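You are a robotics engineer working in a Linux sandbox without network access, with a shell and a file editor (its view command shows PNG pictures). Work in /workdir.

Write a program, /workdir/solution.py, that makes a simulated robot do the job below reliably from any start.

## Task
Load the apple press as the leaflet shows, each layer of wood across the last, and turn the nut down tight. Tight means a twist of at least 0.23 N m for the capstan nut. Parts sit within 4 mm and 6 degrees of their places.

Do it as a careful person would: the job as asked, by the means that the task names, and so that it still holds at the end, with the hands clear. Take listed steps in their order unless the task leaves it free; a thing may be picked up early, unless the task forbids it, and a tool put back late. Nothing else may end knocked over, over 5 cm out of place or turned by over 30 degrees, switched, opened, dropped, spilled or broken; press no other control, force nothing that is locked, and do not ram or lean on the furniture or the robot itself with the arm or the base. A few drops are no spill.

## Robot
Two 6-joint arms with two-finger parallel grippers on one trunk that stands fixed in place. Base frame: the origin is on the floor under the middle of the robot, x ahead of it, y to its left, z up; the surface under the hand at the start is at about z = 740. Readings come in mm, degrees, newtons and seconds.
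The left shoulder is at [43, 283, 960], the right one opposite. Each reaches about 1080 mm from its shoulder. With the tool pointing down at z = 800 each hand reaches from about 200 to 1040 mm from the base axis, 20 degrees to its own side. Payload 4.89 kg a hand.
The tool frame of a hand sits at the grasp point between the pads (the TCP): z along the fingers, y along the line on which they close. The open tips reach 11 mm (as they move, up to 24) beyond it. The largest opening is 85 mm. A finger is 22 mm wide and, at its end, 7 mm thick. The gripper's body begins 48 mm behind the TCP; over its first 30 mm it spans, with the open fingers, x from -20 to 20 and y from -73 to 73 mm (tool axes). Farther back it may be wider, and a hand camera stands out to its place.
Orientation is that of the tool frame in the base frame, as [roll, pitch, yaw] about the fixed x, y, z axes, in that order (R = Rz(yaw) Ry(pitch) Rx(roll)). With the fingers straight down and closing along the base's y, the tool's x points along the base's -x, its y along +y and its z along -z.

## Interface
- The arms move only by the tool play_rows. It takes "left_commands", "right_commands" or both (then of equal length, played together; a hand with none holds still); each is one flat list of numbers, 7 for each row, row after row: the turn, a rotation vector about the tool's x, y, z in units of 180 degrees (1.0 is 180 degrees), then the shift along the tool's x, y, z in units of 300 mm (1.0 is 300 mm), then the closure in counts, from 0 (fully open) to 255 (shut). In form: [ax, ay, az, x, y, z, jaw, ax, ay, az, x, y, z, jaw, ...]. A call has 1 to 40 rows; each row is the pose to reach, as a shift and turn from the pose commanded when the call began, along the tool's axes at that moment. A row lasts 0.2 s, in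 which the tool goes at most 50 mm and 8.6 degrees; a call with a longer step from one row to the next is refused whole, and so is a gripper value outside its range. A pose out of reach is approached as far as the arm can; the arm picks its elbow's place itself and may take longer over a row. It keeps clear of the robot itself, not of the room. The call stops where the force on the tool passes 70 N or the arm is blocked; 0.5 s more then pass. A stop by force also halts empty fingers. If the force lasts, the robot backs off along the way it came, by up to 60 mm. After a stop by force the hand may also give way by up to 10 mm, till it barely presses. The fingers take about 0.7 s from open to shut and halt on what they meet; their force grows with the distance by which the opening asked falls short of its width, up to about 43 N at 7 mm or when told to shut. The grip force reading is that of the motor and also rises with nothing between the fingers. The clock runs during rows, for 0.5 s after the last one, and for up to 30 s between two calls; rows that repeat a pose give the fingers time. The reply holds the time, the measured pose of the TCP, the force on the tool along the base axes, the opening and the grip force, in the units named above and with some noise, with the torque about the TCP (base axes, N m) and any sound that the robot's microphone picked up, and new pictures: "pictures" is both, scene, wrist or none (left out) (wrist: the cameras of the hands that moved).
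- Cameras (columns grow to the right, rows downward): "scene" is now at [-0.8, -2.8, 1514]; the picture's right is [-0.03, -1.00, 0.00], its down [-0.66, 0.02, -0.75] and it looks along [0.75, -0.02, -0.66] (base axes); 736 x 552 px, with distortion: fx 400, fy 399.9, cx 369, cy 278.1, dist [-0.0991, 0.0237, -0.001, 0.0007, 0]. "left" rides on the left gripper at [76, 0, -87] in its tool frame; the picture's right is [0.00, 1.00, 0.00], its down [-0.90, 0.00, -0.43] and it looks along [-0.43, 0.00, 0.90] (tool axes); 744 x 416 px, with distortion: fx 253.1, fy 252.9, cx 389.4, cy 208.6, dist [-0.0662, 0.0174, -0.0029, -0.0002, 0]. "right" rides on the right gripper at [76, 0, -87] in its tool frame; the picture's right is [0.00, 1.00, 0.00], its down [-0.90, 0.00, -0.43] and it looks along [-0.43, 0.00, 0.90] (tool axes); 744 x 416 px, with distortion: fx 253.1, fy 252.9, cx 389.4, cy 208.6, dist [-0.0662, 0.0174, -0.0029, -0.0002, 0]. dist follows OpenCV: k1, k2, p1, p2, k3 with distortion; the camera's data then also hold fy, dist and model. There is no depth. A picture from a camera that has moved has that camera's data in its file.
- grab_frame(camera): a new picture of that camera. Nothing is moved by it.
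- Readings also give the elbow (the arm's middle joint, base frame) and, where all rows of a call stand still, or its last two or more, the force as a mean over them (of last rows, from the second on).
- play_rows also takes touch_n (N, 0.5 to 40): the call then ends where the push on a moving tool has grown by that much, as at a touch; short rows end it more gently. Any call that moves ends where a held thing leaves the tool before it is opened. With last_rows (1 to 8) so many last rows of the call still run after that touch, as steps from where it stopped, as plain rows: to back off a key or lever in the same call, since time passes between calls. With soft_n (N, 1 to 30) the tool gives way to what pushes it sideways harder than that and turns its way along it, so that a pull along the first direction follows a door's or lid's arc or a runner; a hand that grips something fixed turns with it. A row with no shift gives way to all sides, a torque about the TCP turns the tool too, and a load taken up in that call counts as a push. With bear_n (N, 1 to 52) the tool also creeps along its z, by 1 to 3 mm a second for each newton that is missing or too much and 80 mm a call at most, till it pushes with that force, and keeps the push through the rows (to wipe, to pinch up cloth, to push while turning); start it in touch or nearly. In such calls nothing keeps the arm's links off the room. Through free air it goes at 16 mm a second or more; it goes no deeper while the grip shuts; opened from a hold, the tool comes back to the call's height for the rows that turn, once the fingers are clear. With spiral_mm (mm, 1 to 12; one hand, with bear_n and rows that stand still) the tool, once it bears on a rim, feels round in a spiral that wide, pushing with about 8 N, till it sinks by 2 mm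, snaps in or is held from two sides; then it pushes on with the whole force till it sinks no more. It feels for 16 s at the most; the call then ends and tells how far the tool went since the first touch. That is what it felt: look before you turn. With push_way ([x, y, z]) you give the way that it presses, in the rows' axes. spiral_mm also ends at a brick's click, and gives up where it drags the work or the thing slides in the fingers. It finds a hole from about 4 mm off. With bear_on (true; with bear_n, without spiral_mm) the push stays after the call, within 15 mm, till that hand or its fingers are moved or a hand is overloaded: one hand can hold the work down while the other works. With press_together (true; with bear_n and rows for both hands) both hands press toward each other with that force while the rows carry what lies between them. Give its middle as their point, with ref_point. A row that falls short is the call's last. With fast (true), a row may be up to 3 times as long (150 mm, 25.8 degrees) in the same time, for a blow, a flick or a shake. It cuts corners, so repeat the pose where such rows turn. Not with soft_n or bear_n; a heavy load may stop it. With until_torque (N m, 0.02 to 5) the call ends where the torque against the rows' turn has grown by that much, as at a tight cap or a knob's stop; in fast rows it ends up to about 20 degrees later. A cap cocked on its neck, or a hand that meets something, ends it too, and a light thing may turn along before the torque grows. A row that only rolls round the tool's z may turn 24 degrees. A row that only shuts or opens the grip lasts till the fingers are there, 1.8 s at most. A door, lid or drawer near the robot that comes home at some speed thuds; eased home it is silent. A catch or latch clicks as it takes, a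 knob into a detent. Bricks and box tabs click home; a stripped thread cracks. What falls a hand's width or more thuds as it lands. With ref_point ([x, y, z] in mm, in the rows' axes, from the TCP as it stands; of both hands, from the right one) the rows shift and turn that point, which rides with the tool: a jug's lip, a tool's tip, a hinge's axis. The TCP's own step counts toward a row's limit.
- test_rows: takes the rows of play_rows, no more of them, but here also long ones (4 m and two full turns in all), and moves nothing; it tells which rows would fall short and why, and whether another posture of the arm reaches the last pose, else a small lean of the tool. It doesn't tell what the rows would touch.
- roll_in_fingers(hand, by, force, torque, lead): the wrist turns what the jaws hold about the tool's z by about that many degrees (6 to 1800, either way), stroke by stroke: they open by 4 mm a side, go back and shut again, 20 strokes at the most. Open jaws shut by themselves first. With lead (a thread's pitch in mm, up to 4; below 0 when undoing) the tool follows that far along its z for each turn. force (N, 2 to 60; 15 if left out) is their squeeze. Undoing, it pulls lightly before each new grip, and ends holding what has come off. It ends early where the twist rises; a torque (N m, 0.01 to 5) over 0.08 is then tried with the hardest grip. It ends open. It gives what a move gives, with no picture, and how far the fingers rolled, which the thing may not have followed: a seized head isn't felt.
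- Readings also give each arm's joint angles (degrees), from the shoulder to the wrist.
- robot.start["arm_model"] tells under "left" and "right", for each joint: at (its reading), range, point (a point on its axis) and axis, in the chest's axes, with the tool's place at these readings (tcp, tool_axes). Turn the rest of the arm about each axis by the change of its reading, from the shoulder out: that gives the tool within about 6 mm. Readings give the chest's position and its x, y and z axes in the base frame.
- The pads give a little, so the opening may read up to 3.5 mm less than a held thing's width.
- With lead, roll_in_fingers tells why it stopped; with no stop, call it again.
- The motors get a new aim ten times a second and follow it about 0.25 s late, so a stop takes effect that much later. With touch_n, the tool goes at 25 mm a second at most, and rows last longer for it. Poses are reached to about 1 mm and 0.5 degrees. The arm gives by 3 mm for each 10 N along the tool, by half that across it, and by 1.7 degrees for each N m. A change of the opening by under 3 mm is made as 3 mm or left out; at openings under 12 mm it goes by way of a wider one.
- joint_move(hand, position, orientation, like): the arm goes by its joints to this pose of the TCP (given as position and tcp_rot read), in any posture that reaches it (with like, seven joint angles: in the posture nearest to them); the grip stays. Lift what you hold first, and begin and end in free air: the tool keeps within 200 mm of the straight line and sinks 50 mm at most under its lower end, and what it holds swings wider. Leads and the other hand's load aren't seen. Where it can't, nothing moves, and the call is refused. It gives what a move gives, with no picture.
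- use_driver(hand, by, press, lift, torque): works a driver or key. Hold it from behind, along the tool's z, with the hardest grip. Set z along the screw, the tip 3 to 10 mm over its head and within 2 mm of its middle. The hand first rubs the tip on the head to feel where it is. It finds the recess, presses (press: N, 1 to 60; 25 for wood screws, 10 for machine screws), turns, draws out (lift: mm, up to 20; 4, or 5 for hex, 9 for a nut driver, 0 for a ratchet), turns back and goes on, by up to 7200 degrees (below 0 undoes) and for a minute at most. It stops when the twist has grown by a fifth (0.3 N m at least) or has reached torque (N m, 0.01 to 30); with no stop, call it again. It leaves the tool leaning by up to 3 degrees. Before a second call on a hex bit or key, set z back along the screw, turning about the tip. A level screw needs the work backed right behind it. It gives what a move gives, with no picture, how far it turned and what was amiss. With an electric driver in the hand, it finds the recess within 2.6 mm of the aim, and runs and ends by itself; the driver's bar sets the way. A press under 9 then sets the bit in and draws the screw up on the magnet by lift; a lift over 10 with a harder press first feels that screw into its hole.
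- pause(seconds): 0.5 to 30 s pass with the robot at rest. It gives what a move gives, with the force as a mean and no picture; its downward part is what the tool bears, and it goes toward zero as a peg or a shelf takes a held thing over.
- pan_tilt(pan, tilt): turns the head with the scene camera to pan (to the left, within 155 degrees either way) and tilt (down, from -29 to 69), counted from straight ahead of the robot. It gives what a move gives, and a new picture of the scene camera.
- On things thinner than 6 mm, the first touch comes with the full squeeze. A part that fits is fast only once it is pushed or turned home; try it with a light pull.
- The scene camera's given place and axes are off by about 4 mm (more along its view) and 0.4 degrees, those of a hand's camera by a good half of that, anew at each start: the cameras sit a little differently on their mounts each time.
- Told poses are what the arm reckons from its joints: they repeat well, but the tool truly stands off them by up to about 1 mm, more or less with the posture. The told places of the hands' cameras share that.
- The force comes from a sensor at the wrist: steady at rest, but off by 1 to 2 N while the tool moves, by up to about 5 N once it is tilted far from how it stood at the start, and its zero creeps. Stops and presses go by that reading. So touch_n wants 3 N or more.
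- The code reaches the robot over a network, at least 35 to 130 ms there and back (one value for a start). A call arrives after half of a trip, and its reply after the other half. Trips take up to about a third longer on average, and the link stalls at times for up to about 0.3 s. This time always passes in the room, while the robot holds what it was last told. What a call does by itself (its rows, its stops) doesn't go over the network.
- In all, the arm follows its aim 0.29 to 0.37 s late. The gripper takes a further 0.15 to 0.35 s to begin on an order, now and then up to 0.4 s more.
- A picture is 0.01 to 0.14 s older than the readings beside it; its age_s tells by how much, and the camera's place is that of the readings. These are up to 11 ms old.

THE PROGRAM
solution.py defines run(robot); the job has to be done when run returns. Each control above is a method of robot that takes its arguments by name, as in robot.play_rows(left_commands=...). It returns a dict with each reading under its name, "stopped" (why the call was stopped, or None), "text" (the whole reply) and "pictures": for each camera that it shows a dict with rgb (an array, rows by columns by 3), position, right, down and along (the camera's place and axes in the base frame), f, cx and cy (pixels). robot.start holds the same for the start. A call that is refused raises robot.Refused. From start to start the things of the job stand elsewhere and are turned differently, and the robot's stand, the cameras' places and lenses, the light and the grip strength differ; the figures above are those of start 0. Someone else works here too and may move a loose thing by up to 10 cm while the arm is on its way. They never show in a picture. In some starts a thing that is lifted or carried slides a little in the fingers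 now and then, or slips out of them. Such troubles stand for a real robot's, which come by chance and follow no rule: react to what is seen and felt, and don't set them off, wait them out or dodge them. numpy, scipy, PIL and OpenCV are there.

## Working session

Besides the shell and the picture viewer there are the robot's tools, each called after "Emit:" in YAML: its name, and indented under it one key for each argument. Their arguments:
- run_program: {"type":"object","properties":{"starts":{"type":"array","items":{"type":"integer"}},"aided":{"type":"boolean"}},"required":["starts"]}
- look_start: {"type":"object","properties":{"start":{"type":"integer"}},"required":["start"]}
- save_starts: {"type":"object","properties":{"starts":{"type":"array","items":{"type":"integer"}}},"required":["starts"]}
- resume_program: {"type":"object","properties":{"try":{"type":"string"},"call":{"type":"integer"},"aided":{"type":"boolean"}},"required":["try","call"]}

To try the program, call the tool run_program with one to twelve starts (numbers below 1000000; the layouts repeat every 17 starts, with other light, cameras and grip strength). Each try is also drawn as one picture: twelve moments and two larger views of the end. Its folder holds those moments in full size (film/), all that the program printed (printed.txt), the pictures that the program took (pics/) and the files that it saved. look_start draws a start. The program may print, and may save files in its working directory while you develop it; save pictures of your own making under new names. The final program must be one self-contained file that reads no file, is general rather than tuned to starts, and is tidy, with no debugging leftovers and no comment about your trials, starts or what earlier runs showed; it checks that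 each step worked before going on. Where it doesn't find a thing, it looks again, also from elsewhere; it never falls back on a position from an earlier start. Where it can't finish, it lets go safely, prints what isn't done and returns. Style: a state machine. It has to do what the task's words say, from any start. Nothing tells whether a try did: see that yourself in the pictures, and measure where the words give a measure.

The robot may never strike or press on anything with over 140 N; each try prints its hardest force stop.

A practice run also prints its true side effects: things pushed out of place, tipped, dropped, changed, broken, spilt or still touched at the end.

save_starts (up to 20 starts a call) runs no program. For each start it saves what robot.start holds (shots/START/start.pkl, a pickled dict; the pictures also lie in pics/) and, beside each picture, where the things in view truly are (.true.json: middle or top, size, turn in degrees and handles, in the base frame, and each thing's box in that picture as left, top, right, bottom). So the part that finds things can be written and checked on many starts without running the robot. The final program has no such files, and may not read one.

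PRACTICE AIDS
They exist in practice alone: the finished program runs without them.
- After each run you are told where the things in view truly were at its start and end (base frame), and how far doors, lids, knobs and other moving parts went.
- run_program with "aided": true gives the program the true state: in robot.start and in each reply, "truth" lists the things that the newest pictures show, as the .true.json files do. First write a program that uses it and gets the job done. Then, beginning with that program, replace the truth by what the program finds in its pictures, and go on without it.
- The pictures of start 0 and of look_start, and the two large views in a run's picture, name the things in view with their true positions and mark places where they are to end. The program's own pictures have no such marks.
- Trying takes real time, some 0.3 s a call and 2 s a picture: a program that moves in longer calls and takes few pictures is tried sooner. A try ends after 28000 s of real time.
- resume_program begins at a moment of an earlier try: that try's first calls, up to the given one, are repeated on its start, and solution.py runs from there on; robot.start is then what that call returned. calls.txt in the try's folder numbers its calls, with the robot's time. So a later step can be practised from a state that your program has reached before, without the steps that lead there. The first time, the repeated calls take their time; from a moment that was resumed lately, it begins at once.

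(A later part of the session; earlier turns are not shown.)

View /workdir/runs/023_start45/film.png

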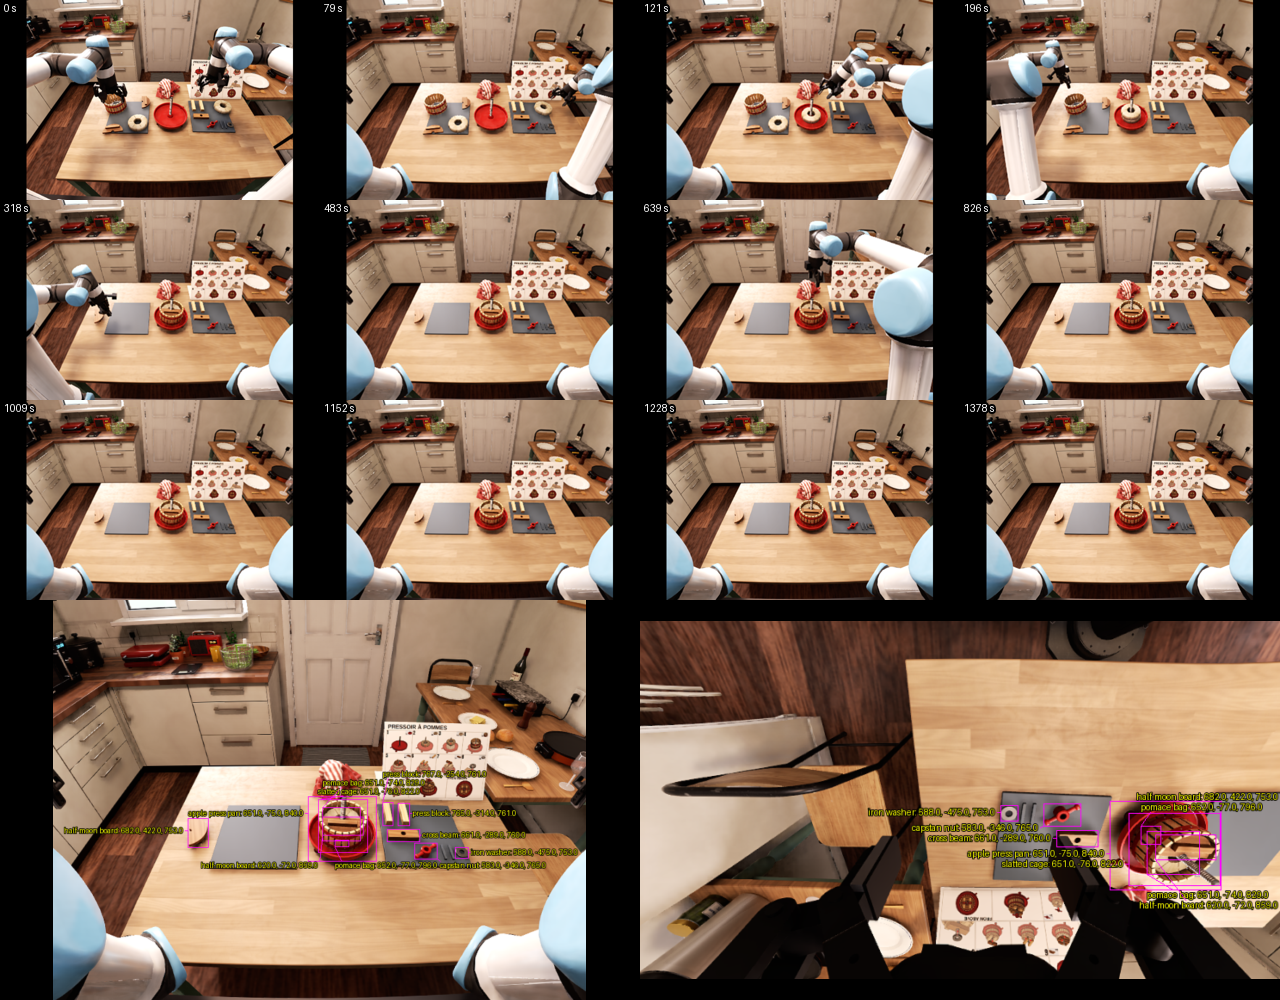

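```bash
cd /workdir && sed -n 267,381p runs/023_start45/log.txt | grep -v "grab\|play" | cut -c1-230; cat dev/rv.py | head -40
```

```text
== CARRY at call 139
** SETBACK stopped in row 6 (left hand): the held thing left the tool; the commanded pose is now the measured one
== RECOVER at call 140
== SEARCH at call 143
    fit[follow_press] pan n1 m0.76 moved [0.7, 1.2, 0.0] [652.7, -74.7, 740.0] yaw -0.2 tilt 0.0 | ERR [1.7, 0.3, -0.0] dyaw 0.0 true tilt 0
    fit[follow_press] pan n1 m0.73 moved [0.2, 1.8, -0.0] [652.3, -74.0, 740.0] yaw -0.2 tilt 0.0 | ERR [1.3, 0.9, -0.0] dyaw 0.0 true tilt 0
    fit[refit] nut n1 m0.65 moved [0.1, -0.0, 0.5] [583.9, -345.3, 750.0] yaw 122.2 tilt 1.5 | ERR [1.2, 0.9, -0.0] dyaw 0.2 true tilt 0
    fit[refit] beam n2 m0.77 moved [0.4, 0.4, 0.9] [662.4, -288.2, 750.5] yaw 87.5 tilt 2.2 | ERR [1.1, 0.9, 0.5] dyaw 0.5 true tilt 0
    fit[refit] block n2 m0.82 moved [0.3, -0.5, -0.5] [768.9, -253.7, 748.6] yaw 177.5 tilt 1.7 | ERR [1.8, 0.6, -1.4] dyaw 0.5 true tilt 0
    fit[refit] block n2 m0.83 moved [0.7, -0.9, -1.4] [766.4, -314.2, 748.0] yaw 177.4 tilt 2.1 | ERR [1.4, 0.2, -2.0] dyaw 0.4 true tilt 0
    fit[refit] washer n1 m0.67 moved [0.4, -0.2, 1.3] [588.8, -474.8, 749.9] yaw 0.0 tilt 1.6 | ERR [0.8, 0.3, 0.4] dyaw 0.0 true tilt 0
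    fit[refit] cage n2 m0.78 moved [0.1, -0.2, -0.3] [652.1, -75.2, 779.6] yaw 19.6 tilt 0.1 | ERR [1.1, 0.9, 0.1] dyaw 0.0 true tilt 0
    fit[refit] half-moon board n2 m0.70 moved [-0.3, -0.5, 0.1] [652.1, -74.2, 846.0] yaw 85.2 tilt 0.5 | ERR [0.7, 0.5, -0.0] dyaw 0.2 true tilt 0
** SETBACK a half-moon board is not found
== RECOVER at call 152
== SURVEY at call 152
  #156 t352 pan_  {'pan': 0, 'tilt': 42}
    fit[refit] cage n3 m0.74 moved [0.6, 0.1, -1.2] [652.1, -75.1, 778.7] yaw 19.7 tilt 0.2 | ERR [1.0, 1.0, -0.8] dyaw 0.0 true tilt 0
    fit[refit] half-moon board n3 m0.71 moved [0.2, -0.6, -1.0] [652.1, -74.4, 845.0] yaw 85.3 tilt 0.2 | ERR [0.7, 0.2, -1.0] dyaw 0.3 true tilt 0
    fit[refit] nut n3 m0.74 moved [-0.0, 0.1, -0.7] [584.3, -345.1, 749.3] yaw 122.4 tilt 0.8 | ERR [1.2, 1.0, -0.7] dyaw 0.4 true tilt 0
    fit[refit] beam n3 m0.79 moved [-0.8, -0.4, -0.8] [661.3, -288.5, 749.7] yaw 87.4 tilt 0.3 | ERR [0.3, 0.6, -0.3] dyaw 0.4 true tilt 0
    fit[refit] block n3 m0.75 moved [-1.0, 1.7, 2.2] [767.9, -250.1, 751.0] yaw 177.8 tilt 8.0 | ERR [0.8, 2.3, 0.9] dyaw 0.8 true tilt 0
    fit[refit] block n3 m0.83 moved [-0.8, 0.5, 1.2] [765.8, -313.6, 749.2] yaw 177.6 tilt 1.5 | ERR [0.7, 0.7, -0.8] dyaw 0.6 true tilt 0
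    fit[refit] washer n3 m0.75 moved [-0.6, 0.6, -0.4] [588.1, -474.2, 749.5] yaw -0.0 tilt 1.2 | ERR [0.1, 0.9, -0.0] dyaw 0.0 true tilt 0
   mounts [[0.69, 2.57, -3.96, -0.18, -0.09, -0.1, 0.23, 0.12, -0.01], [-0.62, -1.53, -0.88, 0.07, -0.07, 0.02, 0.03, -0.01, -0.65]]
   have pan m0.74 [652.0, -74.5, 740.0] yaw -0.2 tilt 0.0 | ERR [1.0, 0.4, -0.0] dyaw 0.0 true tilt 0
   have spout m0.75 [652.0, -74.5, 740.0] yaw -49.9 tilt 0.0
   have bag m0.00 [652.1, -76.2, 779.6] yaw 25.2 tilt 0.4 | ERR [0.2, 0.8, 0.1] dyaw 0.0 true tilt 0
   have bag m0.00 [651.7, -73.3, 812.7] yaw -36.2 tilt 0.6 | ERR [0.8, 0.7, 0.2] dyaw 0.0 true tilt 0
   have cage m0.00 [651.4, -75.2, 779.9] yaw 19.7 tilt 0.1 | ERR [0.4, 0.9, 0.4] dyaw 0.0 true tilt 0
   have half-moon board m0.00 [651.7, -73.9, 845.5] yaw 85.2 tilt 0.9 | ERR [0.5, 0.9, -0.0] dyaw 0.2 true tilt 0
   have nut m0.74 [584.3, -345.1, 749.3] yaw 122.4 tilt 0.8 | ERR [1.2, 1.0, -0.7] dyaw 0.4 true tilt 0
   have beam m0.79 [661.3, -288.5, 749.7] yaw 87.4 tilt 0.3 | ERR [0.3, 0.6, -0.3] dyaw 0.4 true tilt 0
   have block m0.76 [767.9, -250.1, 751.0] yaw 177.8 tilt 8.0 | ERR [0.8, 2.3, 0.9] dyaw 0.8 true tilt 0
   have block m0.83 [765.8, -313.6, 749.2] yaw 177.6 tilt 1.5 | ERR [0.7, 0.7, -0.8] dyaw 0.6 true tilt 0
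   have washer m0.75 [588.1, -474.2, 749.5] yaw -0.0 tilt 1.2 | ERR [0.1, 0.9, -0.0] dyaw 0.0 true tilt 0
   have half-moon board m0.49 [1007.5, 700.5, 772.9] yaw -178.4 tilt 8.7 | ERR [326.7, 249.3, 37.5] dyaw 165.6 true tilt 180
   have slate m0.71 [683.3, -359.7, 740.0] yaw 87.5 tilt 0.0
   have slate m0.65 [679.6, 210.2, 740.0] yaw 90.1 tilt 0.0
   have rails m0.68 [590.2, -425.1, 749.7] yaw -2.5 tilt 0.0
   have leaflet m0.65 [956.3, -458.3, 741.9] yaw 179.0 tilt 0.3
   have cloth m0.00 [952.0, -74.0, 740.0] yaw 0.0 tilt 0.0
   cpu 23 s
== CHOOSE at call 185
   plan half-moon board left cost 14.5 place 4 grip at [27.2, 32.0, 38.8] lean 22 askew 0 open 32
== APPROACH at call 185
    fit[measure] half-moon board n1 m0.35 moved [-1.7, 2.5, -0.4] [1003.8, 703.0, 772.8] yaw -175.3 tilt 8.9 | ERR [325.3, 251.9, 37.1] dyaw 168.7 true tilt 180
** SETBACK the half-moon board is not where it was
== RECOVER at call 188
== SEARCH at call 188
    fit[follow_press] pan n1 m0.77 moved [0.5, -0.2, -0.0] [652.5, -74.7, 740.0] yaw -0.2 tilt 0.0 | ERR [1.5, 0.3, -0.0] dyaw 0.0 true tilt 0
    fit[refit] beam n1 m0.81 moved [0.9, -0.0, -0.4] [662.5, -288.5, 749.3] yaw 87.5 tilt 2.1 | ERR [1.2, 0.5, -0.7] dyaw 0.5 true tilt 0
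    fit[refit] block n1 m0.82 moved [0.8, -1.4, -1.4] [768.5, -253.3, 749.5] yaw 177.3 tilt 1.3 | ERR [1.6, 1.0, -0.5] dyaw 0.3 true tilt 0
    fit[refit] block n1 m0.83 moved [1.1, -1.1, -1.8] [766.8, -314.8, 747.4] yaw 177.5 tilt 2.1 | ERR [1.7, -0.4, -2.6] dyaw 0.5 true tilt 0
    fit[refit] half-moon board n3 m0.32 moved [2.3, -5.1, -2.6] [1008.9, 697.9, 774.9] yaw -174.0 tilt 4.6 | ERR [329.3, 244.2, 34.2] dyaw 170.0 true tilt 180
    fit[refit] cage n1 m0.89 moved [0.0, -0.1, -0.2] [651.9, -75.5, 779.7] yaw 19.7 tilt 0.2 | ERR [1.0, 0.6, 0.2] dyaw 0.0 true tilt 0
    fit[refit] half-moon board n1 m0.72 moved [-0.4, -0.5, -0.1] [652.0, -74.5, 845.8] yaw 85.1 tilt 0.2 | ERR [0.7, 0.2, -0.1] dyaw 0.1 true tilt 0
** SETBACK a half-moon board is not found
"""views saved by the tracer"""
import sys,re; sys.path.insert(0,'/workdir/dev')
from snap import *
_M={}
def log(run): return open(f'/workdir/runs/{run}/log.txt').read().split('\n')
def mounts(run):
    if run not in _M:
        m=eval([l for l in log(run) if 'mounts' in l][0].split('mounts')[1]); _M[run]={'left':np.array(m[0]),'right':np.array(m[1]),'scene':np.zeros(9)}
    return _M[run]
def calls(run,lo=0,hi=9999): return [c for c in sorted(int(f[-8:-4]) for f in glob.glob(f'/workdir/runs/{run}/view_*.pkl')) if lo<=c<=hi]
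def rview(run,call):
    d=pickle.load(open(f'/workdir/runs/{run}/view_{call:04d}.pkl','rb')); d['rgb']=cv2.imdecode(np.frombuffer(d['jpg'],np.uint8),1)[...,::-1].copy()
    E=mounts(run)[d['camera']]; v=View(d,E)
    if d['camera']!='scene': v=View(d,E,v.told@inverse(CAM),d['width'])
    v.rgb,v.truth,v.name,v.call=d['rgb'],d['truth'],d['camera'],call; return v
def had(run,call):
    """the scene as last listed up to that call (tilts left out)"""
    n=0; cur=[]; last=[]
    for l in log(run):
        m=re.match(r'\s+#(\d+)',l)
        if m: n=int(m.group(1))
        if n>call: break
        if 'mounts' in l: last=[]
        m=re.match(r'   have (.*) m([\d.]+) (\[.*?\]) yaw ([-\d.]+) tilt ([\d.]+)',l)
        if m: last.append(Thing(SHAPES[m.group(1)],shift(*eval(m.group(3)))@turn(Z,float(m.group(4))),float(m.group(2))))
    return last
def crop(v,p,r=70,size=300):
    c=v.project(np.array([p],float))[0]; k=int(r*v.focal[0]/np.linalg.norm(v.pose[:3,3]-p))
    im=cv2.getRectSubPix(np.ascontiguousarray(v.rgb[...,::-1]),(2*k,2*k),tuple(map(float,c))); im=cv2.resize(im,(size,size),interpolation=cv2.INTER_CUBIC)[::-1,::-1].copy()
    cv2.putText(im,str(v.call),(3,14),0,0.5,(0,255,255)); return im
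```

```bash
cd /workdir && cat src/20_shapes.py src/40_search.py
```

```text
# ---------------------------------------------------------------------------------------------
# Shapes: a signed distance and a list of edge samples (point, tangent, rounding), about the
# middle of the underside
# ---------------------------------------------------------------------------------------------

def span(value, low, high):
    return np.maximum(low - value, value - high)


def within(*gaps):
    """Signed distance to the solid in which all the gaps are negative."""
    outside = np.sqrt(sum(np.maximum(gap, 0) ** 2 for gap in gaps))
    return outside + np.minimum(reduce(np.maximum, gaps), 0)


def union(*distances):
    return reduce(np.minimum, distances)


def samples(points, tangents, rounding):
    """Edge samples. A rounded edge shows as an outline on either side of its middle line."""
    rows = np.hstack([points, np.broadcast_to(tangents, points.shape)])
    sides = (rounding, -rounding) if rounding else (0,)
    return np.vstack([np.c_[rows, np.full(len(rows), side)] for side in sides])


def line(start, end, rounding=0.0, gap=4.0):
    start, way = np.array(start, float), np.subtract(end, start)
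    count = max(1, round(np.linalg.norm(way) / gap))
    return samples(start + np.outer((np.arange(count) + 0.5) / count, way), unit(way), rounding)


def arc(radius, z, rounding=0.0, gap=4.0, sweep=360.0):
    count = round(math.radians(sweep) * (radius + rounding) / gap)
    angle = np.radians(sweep) * (np.arange(count) + 0.5) / count
    cos, sin = np.cos(angle), np.sin(angle)
    points = np.c_[radius * cos, radius * sin, np.full(count, z)]
    return samples(points, np.c_[-sin, cos, 0 * cos], rounding)


def box(xs, ys, zs, gap=4.0):
    corners = list(itertools.product(xs, ys, zs))
    return np.vstack([line(a, b, gap=gap) for a, b in itertools.combinations(corners, 2)
                      if np.count_nonzero(np.subtract(a, b)) == 1])


def moved(edges, pose):
    return np.c_[carry(pose, edges[:, :3]), edges[:, 3:6] @ pose[:3, :3].T, edges[:, 6]]


def around(edges, count):
    """Copies of the edges, spread evenly round the z axis."""
    return np.vstack([moved(edges, turn(Z, 360 * k / count)) for k in range(count)])


@dataclass(eq=False)
class Shape:
    """period: the turn after which it looks the same (0 if round). levels: the heights of its
    clearest edges. least: the match from which it counts as found. rests: the poses in which it
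    can lie, the upright one first."""
    name: str
    solid: object
    edges: np.ndarray
    period: float
    height: float
    levels: tuple = ()
    least: float = 0.45
    rests: tuple = (shift(),)

    def __post_init__(self):
        points, tangents, rounding = np.hsplit(self.edges, [3, 6])
        sideways = unit(np.cross(tangents, Z + X / 100))
        ways = sideways, np.cross(tangents, sideways)
        self.points = np.unique(np.vstack([points + rounding * way for way in ways]), axis=0)
        self.middle = np.array([0, points[:, 1].mean(), self.height / 2])
        self.radius = np.linalg.norm(self.points - self.middle, axis=1).max()

    def distance(self, points):
        x, y, z = np.moveaxis(points, -1, 0)
        return self.solid(x, y, z, np.sqrt(x * x + y * y))


PAN = Shape(
    'pan',
    lambda x, y, z, r: union(within(r - 107, span(z, 32, 40)),
                             within(span(r, 105.5, 111.7), span(z, 34, 57.5)),
                             within(r - 14, span(z, 40, 54)),
                             within(r - 5.5, span(z, 40, 198)) - 2),
    np.vstack([arc(105.5, 57.5, gap=7), arc(111.7, 57.5, gap=7), arc(102, 40, gap=7), arc(20, 40),
               line((0, 0, 58), (0, 0, 196), 7.5), arc(5.5, 200, gap=2)]),
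    period=0, height=200, levels=(57,), least=0.35)

SPOUT = Shape(
    'spout',
    lambda x, y, z, r: within(span(x, 108, 130), abs(y) - 4, span(z, 34, 42)),
    np.vstack([line((111, 0, 43), (121, 0, 41), 6.2, gap=2),
               line((121, 0, 41), (131, 0, 32), 6.2, gap=2), line((134, -5, 37), (134, 5, 37))]),
    period=360, height=50)

BAG = Shape(
    'bag',
    lambda x, y, z, r: within(span(r, 29, 55.5), span(z, 8, 25)) - 8,
    np.vstack([arc(55.5, 25, 8), arc(55.5, 8, 8), arc(29, 25, 8, gap=5), arc(29, 8, 8, gap=5),
               arc(25.5, 33), around(line((26, 0, 33), (55, 0, 33), gap=3), 6)]),
    period=60, height=33, levels=(27,))

CAGE = Shape(
    'cage',
    lambda x, y, z, r: within(span(r, 67.5, 75.5), span(z, 0, 85)),
    np.vstack([around(box((67.5, 75.5), (-8.3, 8.3), (0, 85), gap=16), 22)]
              + [arc(77, z, gap=12) for z in (10, 25, 60, 75)]),
    period=360 / 22, height=85, levels=(85,))

BOARD = Shape(
    'half-moon board',
    lambda x, y, z, r: union(within(span(r, 10, 63), -y, span(z, 0, 10)),
                             within(abs(x) - 45, span(y, 24, 40), span(z, 0, 26))),
    np.vstack([box((-45, 45), (24, 40), (10, 26))]
              + [arc(r, z, sweep=180) for r in (10, 63) for z in (0, 10)]
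              + [around(line((10, 0, z), (63, 0, z)), 2) for z in (0, 10)]),
    period=360, height=26, levels=(16,), least=0.48)

BLOCK = Shape(
    'block',
    lambda x, y, z, r: within(abs(x) - 49.8, abs(y) - 10.8, span(z, 0.2, 21.8)),
    box((-49.8, 49.8), (-10.8, 10.8), (0.2, 21.8)),
    period=180, height=22, levels=(22,), least=0.54)

BEAM = Shape(
    'beam',
    lambda x, y, z, r: within(abs(x) - 51.85, abs(y) - 16.85, span(z, 0.15, 19.85), 9 - r),
    np.vstack([box((-51.85, 51.85), (-16.85, 16.85), (0.15, 19.85))]
              + [arc(9, z, gap=2) for z in (0.15, 19.85)]),
    period=180, height=20, levels=(20,), least=0.56,
    rests=(shift(), shift(0, 10, 17) @ turn(X, 90)))

WASHER = Shape(
    'washer',
    lambda x, y, z, r: within(span(r, 9, 20.65), span(z, 0, 7)),
    np.vstack([arc(r, z, gap=2.5) for r in (9, 20.65) for z in (0, 7)]),
    period=0, height=7, levels=(7,), least=0.55)

NUT = Shape(
    'nut',
    lambda x, y, z, r: union(within(span(r, 8.2, 15.8), span(z, 1.2, 28.8)),
                             within(span(abs(x), 12, 40), np.hypot(y, z - 20.2) - 5.3),
                             within(span(abs(x), 38.4, 42.2), np.hypot(y, z - 20.2) - 4) - 3.6),
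    np.vstack([arc(r, z, gap=3) for r, z in ((9.6, 0), (15.8, 1.2), (15.8, 28.8), (8.2, 30))]
              + [line((0, 0, 1.2), (0, 0, 28.8), 15.8, gap=3)]
              + [around(moved(edges, shift(z=20.2) @ turn(Y, 90)), 2) for edges in (
                  line((0, 0, 16), (0, 0, 33), 5.3, gap=2.5), arc(4, 38.4, 3.6, gap=3),
                  line((0, 0, 38.4), (0, 0, 42.2), 7.6, gap=1.5), arc(4, 42.2, 3.6, gap=3))]),
    period=180, height=30, levels=(22,), least=0.52,
    rests=(shift(), shift(0, 15, 15.8) @ turn(X, 90), shift(z=30) @ turn(Y, 180)))

SLATE = Shape(
    'slate',
    lambda x, y, z, r: within(abs(x) - 140, abs(y) - 145, span(z, 0, 10)),
    box((-140, 140), (-145, 145), (0, 10), gap=10),
    period=180, height=10, levels=(5,))

RAILS = Shape(
    'rails',
    lambda x, y, z, r: within(abs(x) - 30, span(abs(y), 9, 17), span(z, 0, 8)),
    around(box((-30, 30), (9, 17), (0, 8)), 2),
    period=180, height=8)

LEAFLET = Shape(
    'leaflet',
    lambda x, y, z, r: within(abs(y) - 210, -z, (x - 94) * 0.876 + z * 0.483,
                              (-x - 97) * 0.986 + z * 0.167),
    np.vstack([line((x, -210, z), (x, 210, z), gap=10) for x, z in ((94, 0), (-52, 265), (-97, 0))]
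              + [line((94, y, 0), (-52, y, 265), gap=10) for y in (-210, 210)]),
    period=360, height=265, levels=(0, 265))

CLOTH = Shape(
    'cloth',
    lambda x, y, z, r: within(0.87 * (r - 105) + 0.5 * z, span(z, 0, 108)),
    arc(105, 0, gap=20),
    period=0, height=108)

# The pads of the open hand as its own camera sees them, in the tool frame.
PADS = Shape(
    'pads',
    lambda x, y, z, r: np.ones_like(x),
    np.vstack([line(*np.multiply(ends, (1, side, 1)), gap=1.5) for side in (1, -1) for ends in (
        [(11, 44.1, -25), (11, 44.1, 7)], [(11, 49.25, -25), (11, 49.25, 7)],
        [(-10.5, 42.5, -22), (-10.5, 42.5, 7)], [(-8, 42.5, 10.2), (7, 42.5, 10.2)],
        [(11, 44.5, 7.15), (11, 48.5, 7.15)], [(11, 44.5, -26.8), (11, 48.5, -26.8)])]),
    period=360, height=0)


@dataclass(eq=False)
class Thing:
    """A shape at a pose. match is the share of its outline that the views bore out."""
    shape: Shape
    pose: np.ndarray
    match: float = 0.0
    views: list = field(default_factory=list)

    @property
    def middle(self):
        return carry(self.pose, self.shape.middle[None])[0]

    @property
    def points(self):
        return carry(self.pose, self.shape.points)

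    @property
    def toppled(self):
        """The number of the rest that it is nearest to; 0 if it is upright."""
        return int(np.argmax([self.pose[2, :3] @ rest[2, :3] for rest in self.shape.rests]))

    def distance(self, points):
        return self.shape.distance((points - self.pose[:3, 3]) @ self.pose[:3, :3])


def clearance(points, things, limit):
    """Each point's distance from the nearest of the things, counted up to the limit."""
    gaps = np.full(points.shape[:-1], float(limit))
    for thing in things:
        near = ((points - thing.middle) ** 2).sum(-1) < (thing.shape.radius + limit) ** 2
        if near.any():
            gaps[near] = np.minimum(gaps[near], thing.distance(points[near]))
    return gaps


def fingertip(width):
    """How far the fingertips reach beyond the TCP at this opening."""
    return math.sqrt(57.5 ** 2 - (width / 2 - 5.7) ** 2) - 33.0


def gripper_pieces(width):
    """The hand as convex pieces in the tool frame: (x range, outline in y and z), both sides."""
    pad, tip = width / 2, fingertip(width)
    finger = [
        ((-11, 11), [(pad, tip), (pad + 7, tip), (pad + 12.5, tip - 6), (pad + 12.5, tip - 38),
                     (pad, tip - 38)]),
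        ((-13.5, 13.5), [(pad + 8, tip - 30), (pad + 30, tip - 42), (pad + 32, tip - 52),
                         (pad, tip - 52), (pad, tip - 38)]),
        ((-19.5, 19.5), [(pad + 2, tip - 46), (pad + 13, tip - 46), (19, -88), (7, -84)]),
        ((-11, 11), [(pad + 18, tip - 46), (pad + 32, tip - 48), (64 + pad / 4, -73), (38, -100),
                     (25, -95)])]
    mirrored = [(xs, [(-y, z) for y, z in outline]) for xs, outline in finger]
    body = [((-20, 20), [(-13, -53), (13, -53), (26, -64), (26, -72), (-26, -72), (-26, -64)]),
            ((-24, 24), [(-38, -72), (38, -72), (38, -100), (-38, -100)]),
            ((-38, 38), [(-38, -90), (38, -90), (38, -190), (-38, -190)]),
            ((-55, -30), [(-20, -80), (20, -80), (20, -116), (-20, -116)]),
            ((38, 98), [(-22, -74), (22, -74), (22, -112), (-22, -112)])]
    return finger + mirrored + body
# ---------------------------------------------------------------------------------------------
# Searching the table: the views are flattened into plans, and outlines are slid over them
# ---------------------------------------------------------------------------------------------

AREA = (330, -740), (1130, 740)
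WIDE_AREA = (250, -800), (1350, 800)
BEYOND_DOUBT = 0.12


class Plan:
    """What the views show from above, at any height, in a rectangle of the table."""

    def __init__(self, views, low, high, cell=2.0):
        self.views, self.cell = views, cell
        xs, ys = (np.arange(a, b, cell) for a, b in zip(low, high))
        self.cells = np.stack(np.meshgrid(xs, ys, indexing='ij'), -1)
        self.size = [fft.next_fast_len(n + 80) for n in self.cells.shape[:2]]
        self.spectrum = lru_cache(None)(lambda z: fft.fft2(self.mean(z, edge_field), self.size))

    def points(self, z):
        return np.dstack([self.cells, np.full(self.cells.shape[:2], z)])

    def mean(self, z, measure):
        """A measure of the flattened views, with most weight on those from straight above."""
        points, total, weights = self.points(z), 0, 1e-4
        for view in self.views:
            sight = view.pose[:3, 3] - points
            pixels = view.project(points)
            weight = (ndimage.minimum_filter(view.shows(pixels), 3) * view.focal[0] ** 2
                      * sight[..., 2] ** 6 / (sight ** 2).sum(-1) ** 4)
            total = total + weight * measure(sample(view.image, pixels))
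            weights = weights + weight
        return total / weights

    def scores(self, lying):
        """For each cell, how well the outline fits there at its best yaw, and that yaw."""
        shape = lying.shape
        points, tangents = outline(lying, lying.middle + 3000 * Z)
        spots = (points[:, 0] + 1j * points[:, 1]) / self.cell
        ways = -np.exp(2j * np.arctan2(tangents[:, 1], tangents[:, 0]))
        levels = [points[:, 2].mean()] if lying.toppled else np.add(shape.levels, lying.pose[2, 3])
        layers = [(self.spectrum(8 * round(z / 8)),
                   (abs(tangents[:, 2]) < 0.8) & (abs(points[:, 2] - z) < 22)) for z in levels]
        rows, columns = self.cells.shape[:2]
        best, yaws = np.full((rows, columns), -1.0), np.zeros((rows, columns))
        period = 360 if lying.toppled else shape.period or 1
        for yaw in np.arange(0, period, min(6, 120 * self.cell / shape.radius)):
            rotor, product = np.exp(1j * math.radians(yaw)), 0
            for spectrum, keep in layers:
                at, stencil = np.round(spots[keep] * rotor), np.zeros(self.size, np.complex64)
                index = at.real.astype(int), at.imag.astype(int)
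                np.add.at(stencil, index, ways[keep] * rotor ** 2)
                product = product + spectrum * fft.fft2(stencil).conj() / keep.sum()
            score = fft.ifft2(product)[:rows, :columns].real
            yaws[score > best] = yaw
            best = np.maximum(best, score)
        return best, yaws

    def fits(self, lying, spread, known):
        """The thing fitted at each free spot where its outline shows, the clearest first."""
        best, yaws = self.scores(lying)
        size = max(7, round(lying.shape.radius / self.cell / 5))
        peaks = map(tuple, np.argwhere(best == ndimage.maximum_filter(best, size)))
        for cell in sorted(peaks, key=lambda cell: -best[cell])[:300]:
            guess = Thing(lying.shape, shift(*self.cells[cell]) @ turn(Z, yaws[cell]) @ lying.pose)
            if not any(overlap(guess, thing) for thing in known):
                frame = shift(*guess.middle) @ turn(Z, yaws[cell])
                views = best_views(guess, self.views, 3)
                yield judged(fit(guess, views, known, spread, frame, tries=400), known)

    def find(self, shape, count, known, rests=((shift(z=TABLE), STANDING),), spare=20):
        """Up to count things of the shape that the views bear out, apart from the known ones.

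        rests are the ways in which it may lie, each with its spread; they are tried until it is
        found beyond doubt.
        """
        fits, found = [], []
        for pose, spread in rests:
            fits += itertools.islice(self.fits(Thing(shape, pose), spread, known), count + spare)
            found = []
            for thing in sorted(fits, key=lambda thing: -thing.match):
                if (len(found) < count and is_real(thing)
                        and not any(overlap(thing, other) for other in found + known)):
                    found.append(thing)
            if len(found) == count and found[-1].match > shape.least + BEYOND_DOUBT:
                break
        return found


def edge_field(image):
    """For each cell an edge's strength and twice its direction, as a complex number."""
    across, along = np.gradient(np.log(cv2.GaussianBlur(image, (0, 0), 0.7)), axis=(0, 1))
    edge = ((across + 1j * along) ** 2).sum(-1)
    strength = np.sqrt(abs(edge))
    return edge / (strength * (strength + 2 * EDGE_CONTRAST) + 1e-9)


def redness(image):
    return np.log(image[..., 0] * image[..., 2] / image[..., 1] ** 2)


def overlap(a, b):
    """Whether two things claim the same place."""
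    if ((a.shape is SLATE) != (b.shape is SLATE) or b.shape is CLOTH
            or np.linalg.norm(a.middle - b.middle) > a.shape.radius + b.shape.radius):
        return False
    upper = a.points[a.points[:, 2] >= a.middle[2]]
    return np.mean(b.distance(upper) < 1) > 0.2 or np.mean(a.distance(b.points) < -2) > 0.15


def judged(thing, known):
    """The thing, matched only by edges that no known thing explains; not at all if it floats."""
    lowest = thing.points[:, 2].min() - TABLE
    if lowest < -8 or lowest > 44 and clearance(thing.points, known, 15).min() > 14:
        return Thing(thing.shape, thing.pose)
    if thing.match < thing.shape.least - 0.1:
        return thing
    own = []
    for trace in traces_of(thing, thing.views, known, 3):
        keep = np.ones(len(trace.points), bool)
        for other in known:
            if other.shape is not CLOTH and apart(thing.pose, other.pose) < 330:
                theirs = Trace(other, trace.view, (), 0)
                gaps = trace.pixels[:, None] - theirs.pixels
                keep &= ~((abs((gaps * theirs.normals).sum(-1)) < 1.3) & ((gaps ** 2).sum(-1) < 36)
                          & (abs(trace.normals @ theirs.normals.T) > 0.97)).any(1)
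        own += list(support(trace.edges(), np.zeros((len(keep), 1)), 1.0)[keep, 0])
    return Thing(thing.shape, thing.pose, sum(own) / (len(own) + 1), thing.views)


def is_real(thing):
    """Whether the match is good enough; a block, whose outline is so plain, must be pale too."""
    if thing.shape is not BLOCK or thing.match <= thing.shape.least:
        return thing.match > thing.shape.least
    top = carry(thing.pose, np.array([(x, y, 22.0) for x in range(-40, 41, 10) for y in (-5, 5)]))
    return np.median([np.median(sample(view.image, view.project(top[None]))[..., 1])
                      / np.median(view.image[view.free > 0, 1])
                      for view in thing.views]) > 1


def find_pan(views):
    for pan in Plan(views, *AREA, cell=3).find(PAN, 1, []):
        return fit(pan, best_views(pan, views, 8), [], STANDING)
    raise Setback('the pan is not found')


def find_spout(pan, views):
    views = best_views(pan, views, 8)
    fits = [fit(Thing(SPOUT, pan.pose @ turn(Z, yaw)), views, [pan], (0.3, 0.3, 0.3, 0.1, 0.1, 3),
                tries=40) for yaw in range(0, 360, 8)]
    spout = max(fits, key=lambda spout: spout.match)
    if not is_real(spout):
        raise Setback('the spout is not found')
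    return Thing(SPOUT, shift(*pan.pose[:3, 3]) @ turn(Z, yaw_of(spout.pose)), spout.match)


def find_rails(slates, views, known):
    """The two low rails that stand near a corner of one slate."""
    guesses = [Thing(RAILS, slate.pose @ turn(Z, yaw) @ shift(70, -90, 10) @ turn(Z, 90))
               for slate in slates for yaw in (0, 180)]
    fits = [fit(guess, best_views(guess, views, 4), known, (1, 1, 0.3, 0.1, 0.1, 0.5))
            for guess in guesses]
    return sorted(fits, key=lambda rails: -rails.match)[:1]


def find_cloth(views, known):
    """The largest red patch that belongs to nothing known."""
    plan = Plan(views, *WIDE_AREA, cell=6)
    points = plan.points(TABLE + 40)
    red = (plan.mean(TABLE + 40, redness) > 0.45) & (clearance(points, known, 30) >= 30)
    patches, count = ndimage.label(ndimage.binary_closing(red, iterations=round(15 / plan.cell)))
    areas = ndimage.sum_labels(red, patches, range(1, count + 1)) * plan.cell ** 2
    if count == 0 or areas.max() < 3000:
        return []
    patch = plan.cells[patches == np.argmax(areas) + 1]
    return [Thing(CLOTH, shift(*(patch.min(0) + patch.max(0)) / 2, TABLE))]


def find_leaflet(overview, views, known):
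    """The leaflet's stand: the guess of which the greatest length of outline is borne out."""
    def length(leaflet):
        traces = traces_of(leaflet, leaflet.views, known, 1)
        return leaflet.match * sum(len(trace.points) for trace in traces)
    plan = Plan([overview], *WIDE_AREA, cell=5)
    guesses = plan.find(LEAFLET, 4, known, [(shift(z=TABLE), (12, 20, 3, 0.3, 0.3, 2))], spare=100)
    fits = [fit(guess, [overview] + best_views(guess, views, 4), known, (6, 6, 0.5, 0.1, 0.1, 1))
            for guess in guesses]
    return sorted(fits, key=length)[-1:]
```

```bash
cd /workdir && sed -n 250,275p runs/023_start45/log.txt | cut -c1-260; cat src/60_plan.py
```

```text
== CHOOSE at call 131
   plan half-moon board left cost 8.3 place 4 grip at [-23.1, 32.0, 38.2] lean 12 askew 0 open 32
== APPROACH at call 131
  #132 t300 play 21  l [582.7, 243.8, 912.7] [178.8, -9.3, -124.9] w85.1 F[-0.5, 0.7, 0.5] T[-0.11, -0.09, 0.03]
  #133 t303 play 9  l [564.0, 336.2, 872.7] [178.5, -11.6, -80.7] w85.1 F[-0.4, 0.4, 0.6] T[-0.07, -0.06, 0.02]
  #134 t0 grab  {'camera': 'left'}
    fit[measure] half-moon board n1 m0.69 moved [-1.0, -0.3, -1.2] [534.7, 290.9, 749.7] yaw -81.4 tilt 0.9 | ERR [-1.0, 0.4, -0.6] dyaw -0.4 true tilt 0
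    fit[measure] half-moon board n1 m0.71 moved [0.0, 0.0, -0.1] [534.7, 290.9, 749.9] yaw -81.5 tilt 0.0 | ERR [-1.1, 0.6, -0.1] dyaw -0.5 true tilt 0
    fit[refit] half-moon board n1 m0.68 moved [-1.0, -0.2, -0.9] [534.6, 290.9, 750.2] yaw -81.3 tilt 1.1 | ERR [-1.0, 0.6, -0.3] dyaw -0.3 true tilt 0
    fit[measure] half-moon board n4 m0.67 moved [-0.4, 0.0, -0.1] [535.1, 290.9, 751.4] yaw -81.2 tilt 1.7 | ERR [-0.4, 0.8, 0.5] dyaw -0.2 true tilt 0
    fit[measure] half-moon board n4 m0.66 moved [0.3, -0.0, 0.2] [535.4, 290.9, 750.2] yaw -81.2 tilt 0.1 | ERR [-0.4, 0.8, 0.2] dyaw -0.2 true tilt 0
== GRASP at call 134
  #135 t305 play 2  l [561.6, 327.7, 832.8] [179.8, -11.8, -81.0] w31.8 F[-0.2, 0.5, 0.4] T[-0.07, -0.02, 0.01]
  #136 t306 play 3  l [561.6, 327.7, 832.8] [179.8, -11.8, -81.0] w31.8 F[-0.31, 0.42, 0.57] T[-0.08, -0.05, 0.02]
  #137 t309 play 10 {'touch_n': 5.0} l [564.0, 318.7, 788.0] [-179.9, -12.3, -81.1] w31.8 F[-0.6, 0.5, 0.4] T[-0.09, -0.07, 0.04]
  #138 t311 play 3  l [563.2, 318.9, 788.0] [-179.9, -12.3, -81.6] w15.9 F[-0.53, 0.31, 0.68] T[-0.03, -0.04, 0.0]
  #139 t313 play 7 {'touch_n': 15} l [563.7, 318.6, 823.2] [-179.9, -12.3, -81.6] w15.9 F[-0.5, 0.4, -0.5] T[-0.06, -0.07, 0.0]
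== CARRY at call 139
  #140 t314 play 17  l [567.5, 292.0, 910.7] [-179.8, -12.1, -82.5] w0.0 F[-0.4, 0.7, 0.1] T[-0.13, -0.04, 0.0] !! stopped in row 6 (left hand): the held thing left the tool; the commanded pose is now the measured one
** SETBACK stopped in row 6 (left hand): the held thing left the tool; the commanded pose is now the measured one
== RECOVER at call 140
  #141 t316 play 3  l [567.6, 291.9, 910.7] [-179.8, -12.3, -82.6] w0.0 F[-0.33, 0.5, 0.09] T[-0.06, -0.05, 0.02]
  #142 t318 play 3  l [567.6, 291.9, 910.6] [-179.8, -12.3, -82.6] w5.9 F[-0.32, 0.49, 0.08] T[-0.11, -0.03, 0.01]
  #143 t320 play 7  l [566.3, 298.8, 942.1] [-179.8, -12.3, -82.6] w5.9 F[-0.3, 0.2, -0.1] T[-0.06, -0.05, 0.0]
== SEARCH at call 143
  #144 t322 play 3  l [564.3, 280.0, 1004.9] [-179.9, -11.6, -80.0] w84.7 F[-0.2, 0.3, 0.1] T[-0.05, -0.04, -0.01]
# ---------------------------------------------------------------------------------------------
# Planning: grips, routes and places to look from
# ---------------------------------------------------------------------------------------------

STANDOFF = 85.0
WITHDRAW = 32.0
PUSH_RUN_UP, PUSH_HOVER = 8.0, 45.0
HAND_MARGIN = 1.5  # by how much the model of the fingers is stouter than they are
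OVER_PARTS = TABLE + 125
OVER_SPINDLE = TABLE + PAN.height


@dataclass(eq=False)
class Grip:
    """The tool's pose in a part's frame, the part's width there, and the opening to come with.

    askew: how far the pads stand off the part's faces. release: the pose, seen from its place,
    in which the part is let go.
    """
    pose: np.ndarray
    width: float
    opening: float
    cost: float
    askew: float
    release: np.ndarray


def pinches(frame, width, cost, leans=(0,), gaps=(16, 8), rolls=(0, -8, 8, -15, 15),
            release=shift()):
    """Grips with the fingertips no lower than the frame's origin, closing along its y."""
    for lean, gap, roll, flip in itertools.product(leans, gaps, rolls, (0, 180)):
        lift = np.dot((11, width / 4), np.sin(np.radians(np.abs((lean, roll)))))
        tips = frame @ shift(z=lift) @ turn(Y, lean) @ turn(X, roll) @ turn(Z, flip)
        extra = (lean / 20) ** 2 + 2 * (gap < gaps[0]) + 1.2 * abs(roll)
        yield Grip(backed(tips @ DOWN, fingertip(width)), width, width + gap, cost + extra,
                   abs(roll), release)


def tipped(angle, y, z=0.0):
    """Tipped about a line along x."""
    return shift(0, y, z) @ turn(X, angle) @ shift(0, -y, -z)


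@lru_cache(None)
def grips_for(shape, toppled=0):
    """A bag is let go tipped, so that the finger in its hole keeps off the spindle. A toppled part
    is let go tipped so far that it falls upright, or else onto its side."""
    leans = (0, -12, 12, -22, 22, -32, 32)
    spun = [turn(Z, spin) for spin in range(0, 360, 15)]
    ground = inverse(shape.rests[toppled])
    kinds = {
        BEAM: (pinches(ground @ shift(x, 0, 21), 20, (x / 15) ** 2, leans, release=tipped(45, -17))
               for x in range(-30, 31, 10)),
        NUT: [pinches(ground @ shift(z=19), 30, 0, leans[:5],
                      release=tipped(35, -15) if toppled == 1 else tipped(30, -15) @ NUT.rests[1])]
    } if toppled else {
        BAG: (pinches(spin @ shift(0, 41, 14) @ turn(X, -18), 48, 0, gaps=(12,), rolls=(0,),
                      release=spin @ shift(0, 2.5, 1.5) @ tipped(-11, 55.5, 8) @ inverse(spin))
              for spin in spun),
        CAGE: (pinches(turn(Z, slat * CAGE.period) @ shift(72, 0, 69) @ turn(Z, 90), 11, 0,
                       gaps=(17,), rolls=(0, -8, 8)) for slat in range(22)),
        BOARD: (pinches(shift(x, 32, 12), 16, (x / 25) ** 2, leans) for x in range(-30, 31, 6)),
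        BLOCK: (pinches(shift(x, 0, z), 22, (x / 25) ** 2 + z / 5, leans)
                for x in range(-36, 37, 9) for z in (4, 9)),
        BEAM: (pinches(shift(x, 0, z), 34, (x / 15) ** 2 + z / 5, leans)
               for x in range(-30, 31, 10) for z in (3.5, 8)),
        WASHER: (pinches(spin @ shift(-lean / 3, 0, 2.5), 42, abs(lean) / 5, (lean,), (14, 7), (0,))
                 for spin in spun[:12] for lean in (0, -7, 7, -13, 13)),
        NUT: (pinches(turn(Z, spin) @ shift(z=5), 31, (spin / 20) ** 2, leans[:5], rolls=(0, -8, 8))
              for spin in (0, -14, 14, -28, 28))}
    return [grip for kind in kinds[shape] for grip in kind]


def lookalikes(shape, pose):
    """The poses in which a part would count as lying at this one."""
    period = 20 if shape in (WASHER, NUT) else shape.period
    return [pose @ turn(Z, k * period) for k in range(round(360 / period))]


def gaps_along(arm, poses, points, things):
    """How near the tool's points and the arm's links come to the table and to each thing."""
    poses = np.array(poses)
    points, links = carry(poses, points), arm.posture(poses)[2]
    gaps = [points[..., 2].min() - TABLE]
    for thing in things:
        gap = min(clearance(points, [thing], 30).min(),
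                  clearance(links, [thing], 30 + LINK_RADIUS).min() - LINK_RADIUS)
        gaps.append(max(gap, 2) if thing.shape is CLOTH else gap - 3 * (thing.shape is LEAFLET))
    return np.array(gaps)


def crowding(arm, poses, width, things):
    """The cost of taking the hand through these poses; infinite if it would touch something."""
    gaps = gaps_along(arm, poses, hand_points(round(width)), things)
    return np.inf if gaps.min() < 0.3 else np.maximum(10 / (gaps + 0.5) - 0.5, 0).sum()


def picking_cost(arm, thing, grip, things):
    tool = thing.pose @ grip.pose
    way_in = [backed(tool, distance) for distance in (0, 12, 30, 55)]
    way_out = [raised(tool, height) for height in (0, 20, 50)]
    return (crowding(arm, way_in, grip.opening, things)
            + crowding(arm, way_out, grip.width, [other for other in things if other is not thing]))


def placing_cost(arm, tool, width, things):
    way = [raised(tool, height) for height in (0, 12, 25, 40, 60, 85)]
    way += [raised(backed(tool, WITHDRAW), height) for height in (0, 30, 60)]
    return crowding(arm, way + [backed(tool, WITHDRAW / 2)], width + 5, things)


@dataclass(eq=False)
class Transfer:
    """Which arm takes which thing by which grip, and where the thing is set down."""
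    arm: Arm
    thing: Thing
    grip: Grip
    target: np.ndarray
    cost: float = 0.0


def plan_transfer(arms, thing, targets, clear_height, things, shunned):
    """The cheapest way to bring the thing to one of the targets, coming down from clear_height."""
    if not targets:
        return None
    grips = grips_for(thing.shape, thing.toppled)
    picks = thing.pose @ np.array([grip.pose for grip in grips])
    places = np.array(targets)[:, None] @ np.array([grip.release @ grip.pose for grip in grips])
    hovers = raised(places, clear_height - targets[0][2, 3])
    grip_costs = np.array([grip.cost + 4 * shunned.count(grip) for grip in grips])
    costs = np.array([grip_costs + arm.strain(picks) + 0.15 * arm.strain(raised(picks, 50))
                      + 0.15 * arm.strain(backed(picks, 45))
                      + 0.3 * arm.strain(places) + arm.strain(hovers) for arm in arms])
    others = [other for other in things if other is not thing]
    pick = lru_cache(None)(lambda a, g: picking_cost(arms[a], thing, grips[g], things))
    best, tried = None, 0
    for flat in np.argsort(costs, axis=None):
        a, t, g = np.unravel_index(flat, costs.shape)
        limit = best.cost if best else np.inf
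        if costs[a, t, g] >= limit or tried + pick.cache_info().currsize > (300 if best else 2500):
            break
        cost = costs[a, t, g] + pick(a, g)
        if cost < limit:
            tried += 1
            cost += placing_cost(arms[a], places[t, g], grips[g].width, others)
        if cost < limit:
            best = Transfer(arms[a], thing, grips[g], targets[t] @ grips[g].release, cost)
    return best


def resting_places(shape, things):
    """Poses on free patches of the slates, those that both arms reach most easily first."""
    others = [thing for thing in things if thing.shape is not SLATE]
    inset = np.linspace(-1, 1, 7) * (135 - shape.radius)
    spots = [slate.pose @ shift(x, y, SLATE.height) for slate in things if slate.shape is SLATE
             for x in inset for y in inset]
    free = [spot for spot in spots
            if clearance(raised(spot, 8)[None, :3, 3], others, 200)[0] > shape.radius + 20]
    free.sort(key=lambda spot: spot[0, 3] + abs(spot[1, 3]))
    return [spot @ turn(Z, yaw) @ shift(*-shape.middle[:2])
            for spot in free[::4][:4] for yaw in range(0, 360, 30)]


@dataclass(eq=False)
class Push:
    """A level stroke of the shut fingers against a thing."""
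    thing: Thing
    start: np.ndarray
    end: np.ndarray
    cost: float
    arm: Arm = None


def centring_pushes(bag, centre):
    """Pushes that bring a bag to the centre, or as near to it as their direction allows."""
    offset = (bag.middle - centre) * (1, 1, 0)
    heading = math.degrees(math.atan2(offset[1], offset[0]))
    for lean, slant, spin, z in itertools.product((18, 8, 0, -8, -16), (0, -25, 25),
                                                  range(0, 360, 45), (13, 21)):
        fingers = shift(76, 0, z) @ turn(X, slant) @ turn(Y, lean) @ turn(Z, spin) @ DOWN
        near = backed(fingers, fingertip(0))
        touching = shift(-BAG.distance(carry(near, hand_points(0))).min() - HAND_MARGIN) @ near
        cost = (z - lean + abs(slant) / 2) / 4 + (spin % 180 != 90)
        for skew in (0, -20, 20, -40, 40, -60, 60):
            side = shift(*bag.pose[:3, 3]) @ turn(Z, heading + skew)
            along, aside, _ = offset @ side[:3, :3]
            yield Push(bag, side @ shift(PUSH_RUN_UP) @ touching, side @ shift(-along) @ touching,
                       cost + 4 * abs(aside))


def freeing_pushes(thing, things):
    """Pushes that bring a hemmed-in part out into the open."""
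    others = [other for other in things if other is not thing]
    tall = [other for other in others if other.shape is not SLATE]
    low, high = thing.points[:, 2].min(), thing.points[:, 2].max()
    at_pan_height = thing.points * (1, 1, 0) + (TABLE + 36) * Z  # keeps it from going under the pan
    points = np.vstack([thing.points, at_pan_height])
    at_first = min(clearance(points, others, 0).min(), 0)
    for heading, distance in itertools.product(range(0, 360, 20), (35, 65)):
        frame = shift(*thing.middle[:2]) @ turn(Z, heading)
        way = points + np.linspace(0, distance, 7)[1:, None, None] * frame[:3, 0]
        if clearance(way, others, 0).min() < at_first - 3 or way[..., 0].min() < AREA[0][0] + 70:
            continue
        local = carry(inverse(frame), points)
        rear = local[abs(local[:, 1]) < 14, 0].min()
        cost = 40 - clearance(way[-1], tall, 40).min() + distance / 20
        for z, (yaw, back) in itertools.product({low + 4, max(low + 4, high - 10)},
                                                ((0, 15), (0, 21), (90, 12))):
            for grip in pinches(frame @ shift(rear - back, 0, z) @ turn(Z, yaw), 0, cost,
                                (0, -15, 15, -30, 30), gaps=(0,), rolls=(0,)):
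                end = shift(*(distance + PUSH_RUN_UP) * frame[:3, 0]) @ grip.pose
                yield Push(thing, grip.pose, end, grip.cost)


def plan_push(arms, pushes, things):
    """The cheapest of the pushes for which there is room, or None."""
    pushes, best = list(pushes), None
    if not pushes:
        return None
    starts, ends = np.array([(push.start, push.end) for push in pushes]).swapaxes(0, 1)
    costs = np.array([arm.strain(starts) + arm.strain(raised(starts, PUSH_HOVER)) + arm.strain(ends)
                      + apart(arm.pose, starts[0]) / 200 + [push.cost for push in pushes]
                      for arm in arms])
    for flat in np.argsort(costs, axis=None):
        a, k = np.unravel_index(flat, costs.shape)
        push, limit = pushes[k], best.cost if best else np.inf
        if costs[a, k] >= limit:
            break
        way_in = [raised(push.start, height) for height in (0, 20, PUSH_HOVER)]
        cost = costs[a, k] + crowding(arms[a], way_in, 0, things)
        if cost < limit:
            cost += crowding(arms[a], glide(push.start, push.end, 20), 0,
                             [other for other in things if other is not push.thing])
        if cost < limit:
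            with suppress(Setback):
                plan_route(arms[a], way_in[-1], things)
                best = Push(push.thing, push.start, push.end, cost, arms[a])
    return best


def plan_stroke(arms, nut, things, wanted):
    """The arm, grip and angle with which the nut can be turned farthest clockwise in one go."""
    grips = [grip for grip in grips_for(NUT) if not grip.askew]
    angles = np.arange(-5, wanted + 10, 5)
    tools = (nut.pose @ np.array([turn(Z, -angle) for angle in angles]))[None] \
        @ np.array([grip.pose for grip in grips])[:, None]
    options = []
    for arm in arms:
        strains, rolls = arm.strain(tools), arm.posture(tools)[1]
        fine = np.isfinite(strains) & (abs(np.diff(rolls, prepend=rolls[:, :1])) < 90)
        fine &= np.isfinite(arm.strain(backed(tools, WITHDRAW)))
        for grip, count, strain in zip(grips, np.cumprod(fine, 1).sum(1), strains[:, 1]):
            if count > 6:
                cost = 25 * grip.cost + 2 * strain + apart(arm.pose, nut.pose) / 5
                options.append((cost - angles[count - 2], arm, grip, angles[count - 2]))
    for _, arm, grip, angle in sorted(options, key=lambda option: option[0]):
        if picking_cost(arm, nut, grip, things) < 20:
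            return arm, grip, angle
    raise Setback('the nut cannot be reached')


def plan_route(arm, goal, things, load=None):
    """Poses that lead the hand, and its load (a thing in the tool frame), round everything."""
    widths = [arm.width] if load else [arm.width, arm.opening]
    points = np.vstack([hand_points(round(width))[::3] for width in widths]
                       + ([load.points[::2]] if load else []))
    ends = [arm.pose, goal]
    at_ends = np.minimum(*(gaps_along(arm, [end], points, things) for end in ends))
    lowest = [carry(end, points)[:, 2].min() for end in ends]
    floor = OVER_PARTS if apart(*ends) > 120 else min(lowest)
    ways = itertools.product((0, 60, 130, 200), (0, 50, 110, 170), (0, 30), (0, 40))
    for inward, extra, about_tool, long_way in sorted(ways, key=sum):
        corners = [shift(*inward * arm.homeward(end)) @ raised(end, max(floor + extra - low, 0))
                   for end, low in zip(ends, lowest)]
        legs = [(arm.pose, corners[0], False), (*corners, long_way), (corners[1], goal, False)]
        axis = goal[:3, 2] if about_tool else Z
        poses = [pose for a, b, far_round in legs if far_round or not np.allclose(a, b)
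                 for pose in glide(a, b, 30 if load else 45, 8, axis, far_round) + [b]] or [goal]
        if arm.can_follow(poses) and all(gaps_along(arm, poses, points, things)
                                         >= np.minimum(at_ends - 3, 22)):
            return poses
    raise Setback(f'no free way for the {arm.side} arm')


def plan_lookout(arms, point, distance, things, earlier=()):
    """An arm and a pose from which its camera sees the point, unlike the earlier views."""
    aim = shift(*-np.array([76 - 0.33 * distance, 0, -87 + 0.94 * distance]))
    poses = np.array([shift(*point) @ turn(Z, yaw) @ turn(Y, lean) @ turn(X, roll) @ DOWN @ aim
                      for yaw in range(0, 360, 20) for lean in (0, -12, 12, -24, 24)
                      for roll in (0, -15, 15)])
    eyes = carry(poses, np.array([[76.0, 0, -87]]))[:, 0]
    sights = unit(eyes - point)
    common = 6 * (1 + poses[:, 2, 2]) + 8 * (1 - sights[:, 2])
    for view in earlier:
        common += 6 * np.exp(20 * (sights @ unit(view.pose[:3, 3] - point) - 1))
    costs = np.array([common + arm.strain(poses)
                      + np.linalg.norm(poses[:, :3, 3] - arm.pose[:3, 3], axis=1) / 400
                      + abs(arm.posture(poses)[1] - arm.posture(arm.pose)[1]) / 200
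                      for arm in arms])
    for flat in np.argsort(costs, axis=None)[:np.isfinite(costs).sum()]:
        a, k = np.unravel_index(flat, costs.shape)
        if gaps_along(arms[a], [poses[k]], hand_points(round(OPEN)), things).min() > 20:
            return arms[a], poses[k]
    raise Setback('no place to look from')
```

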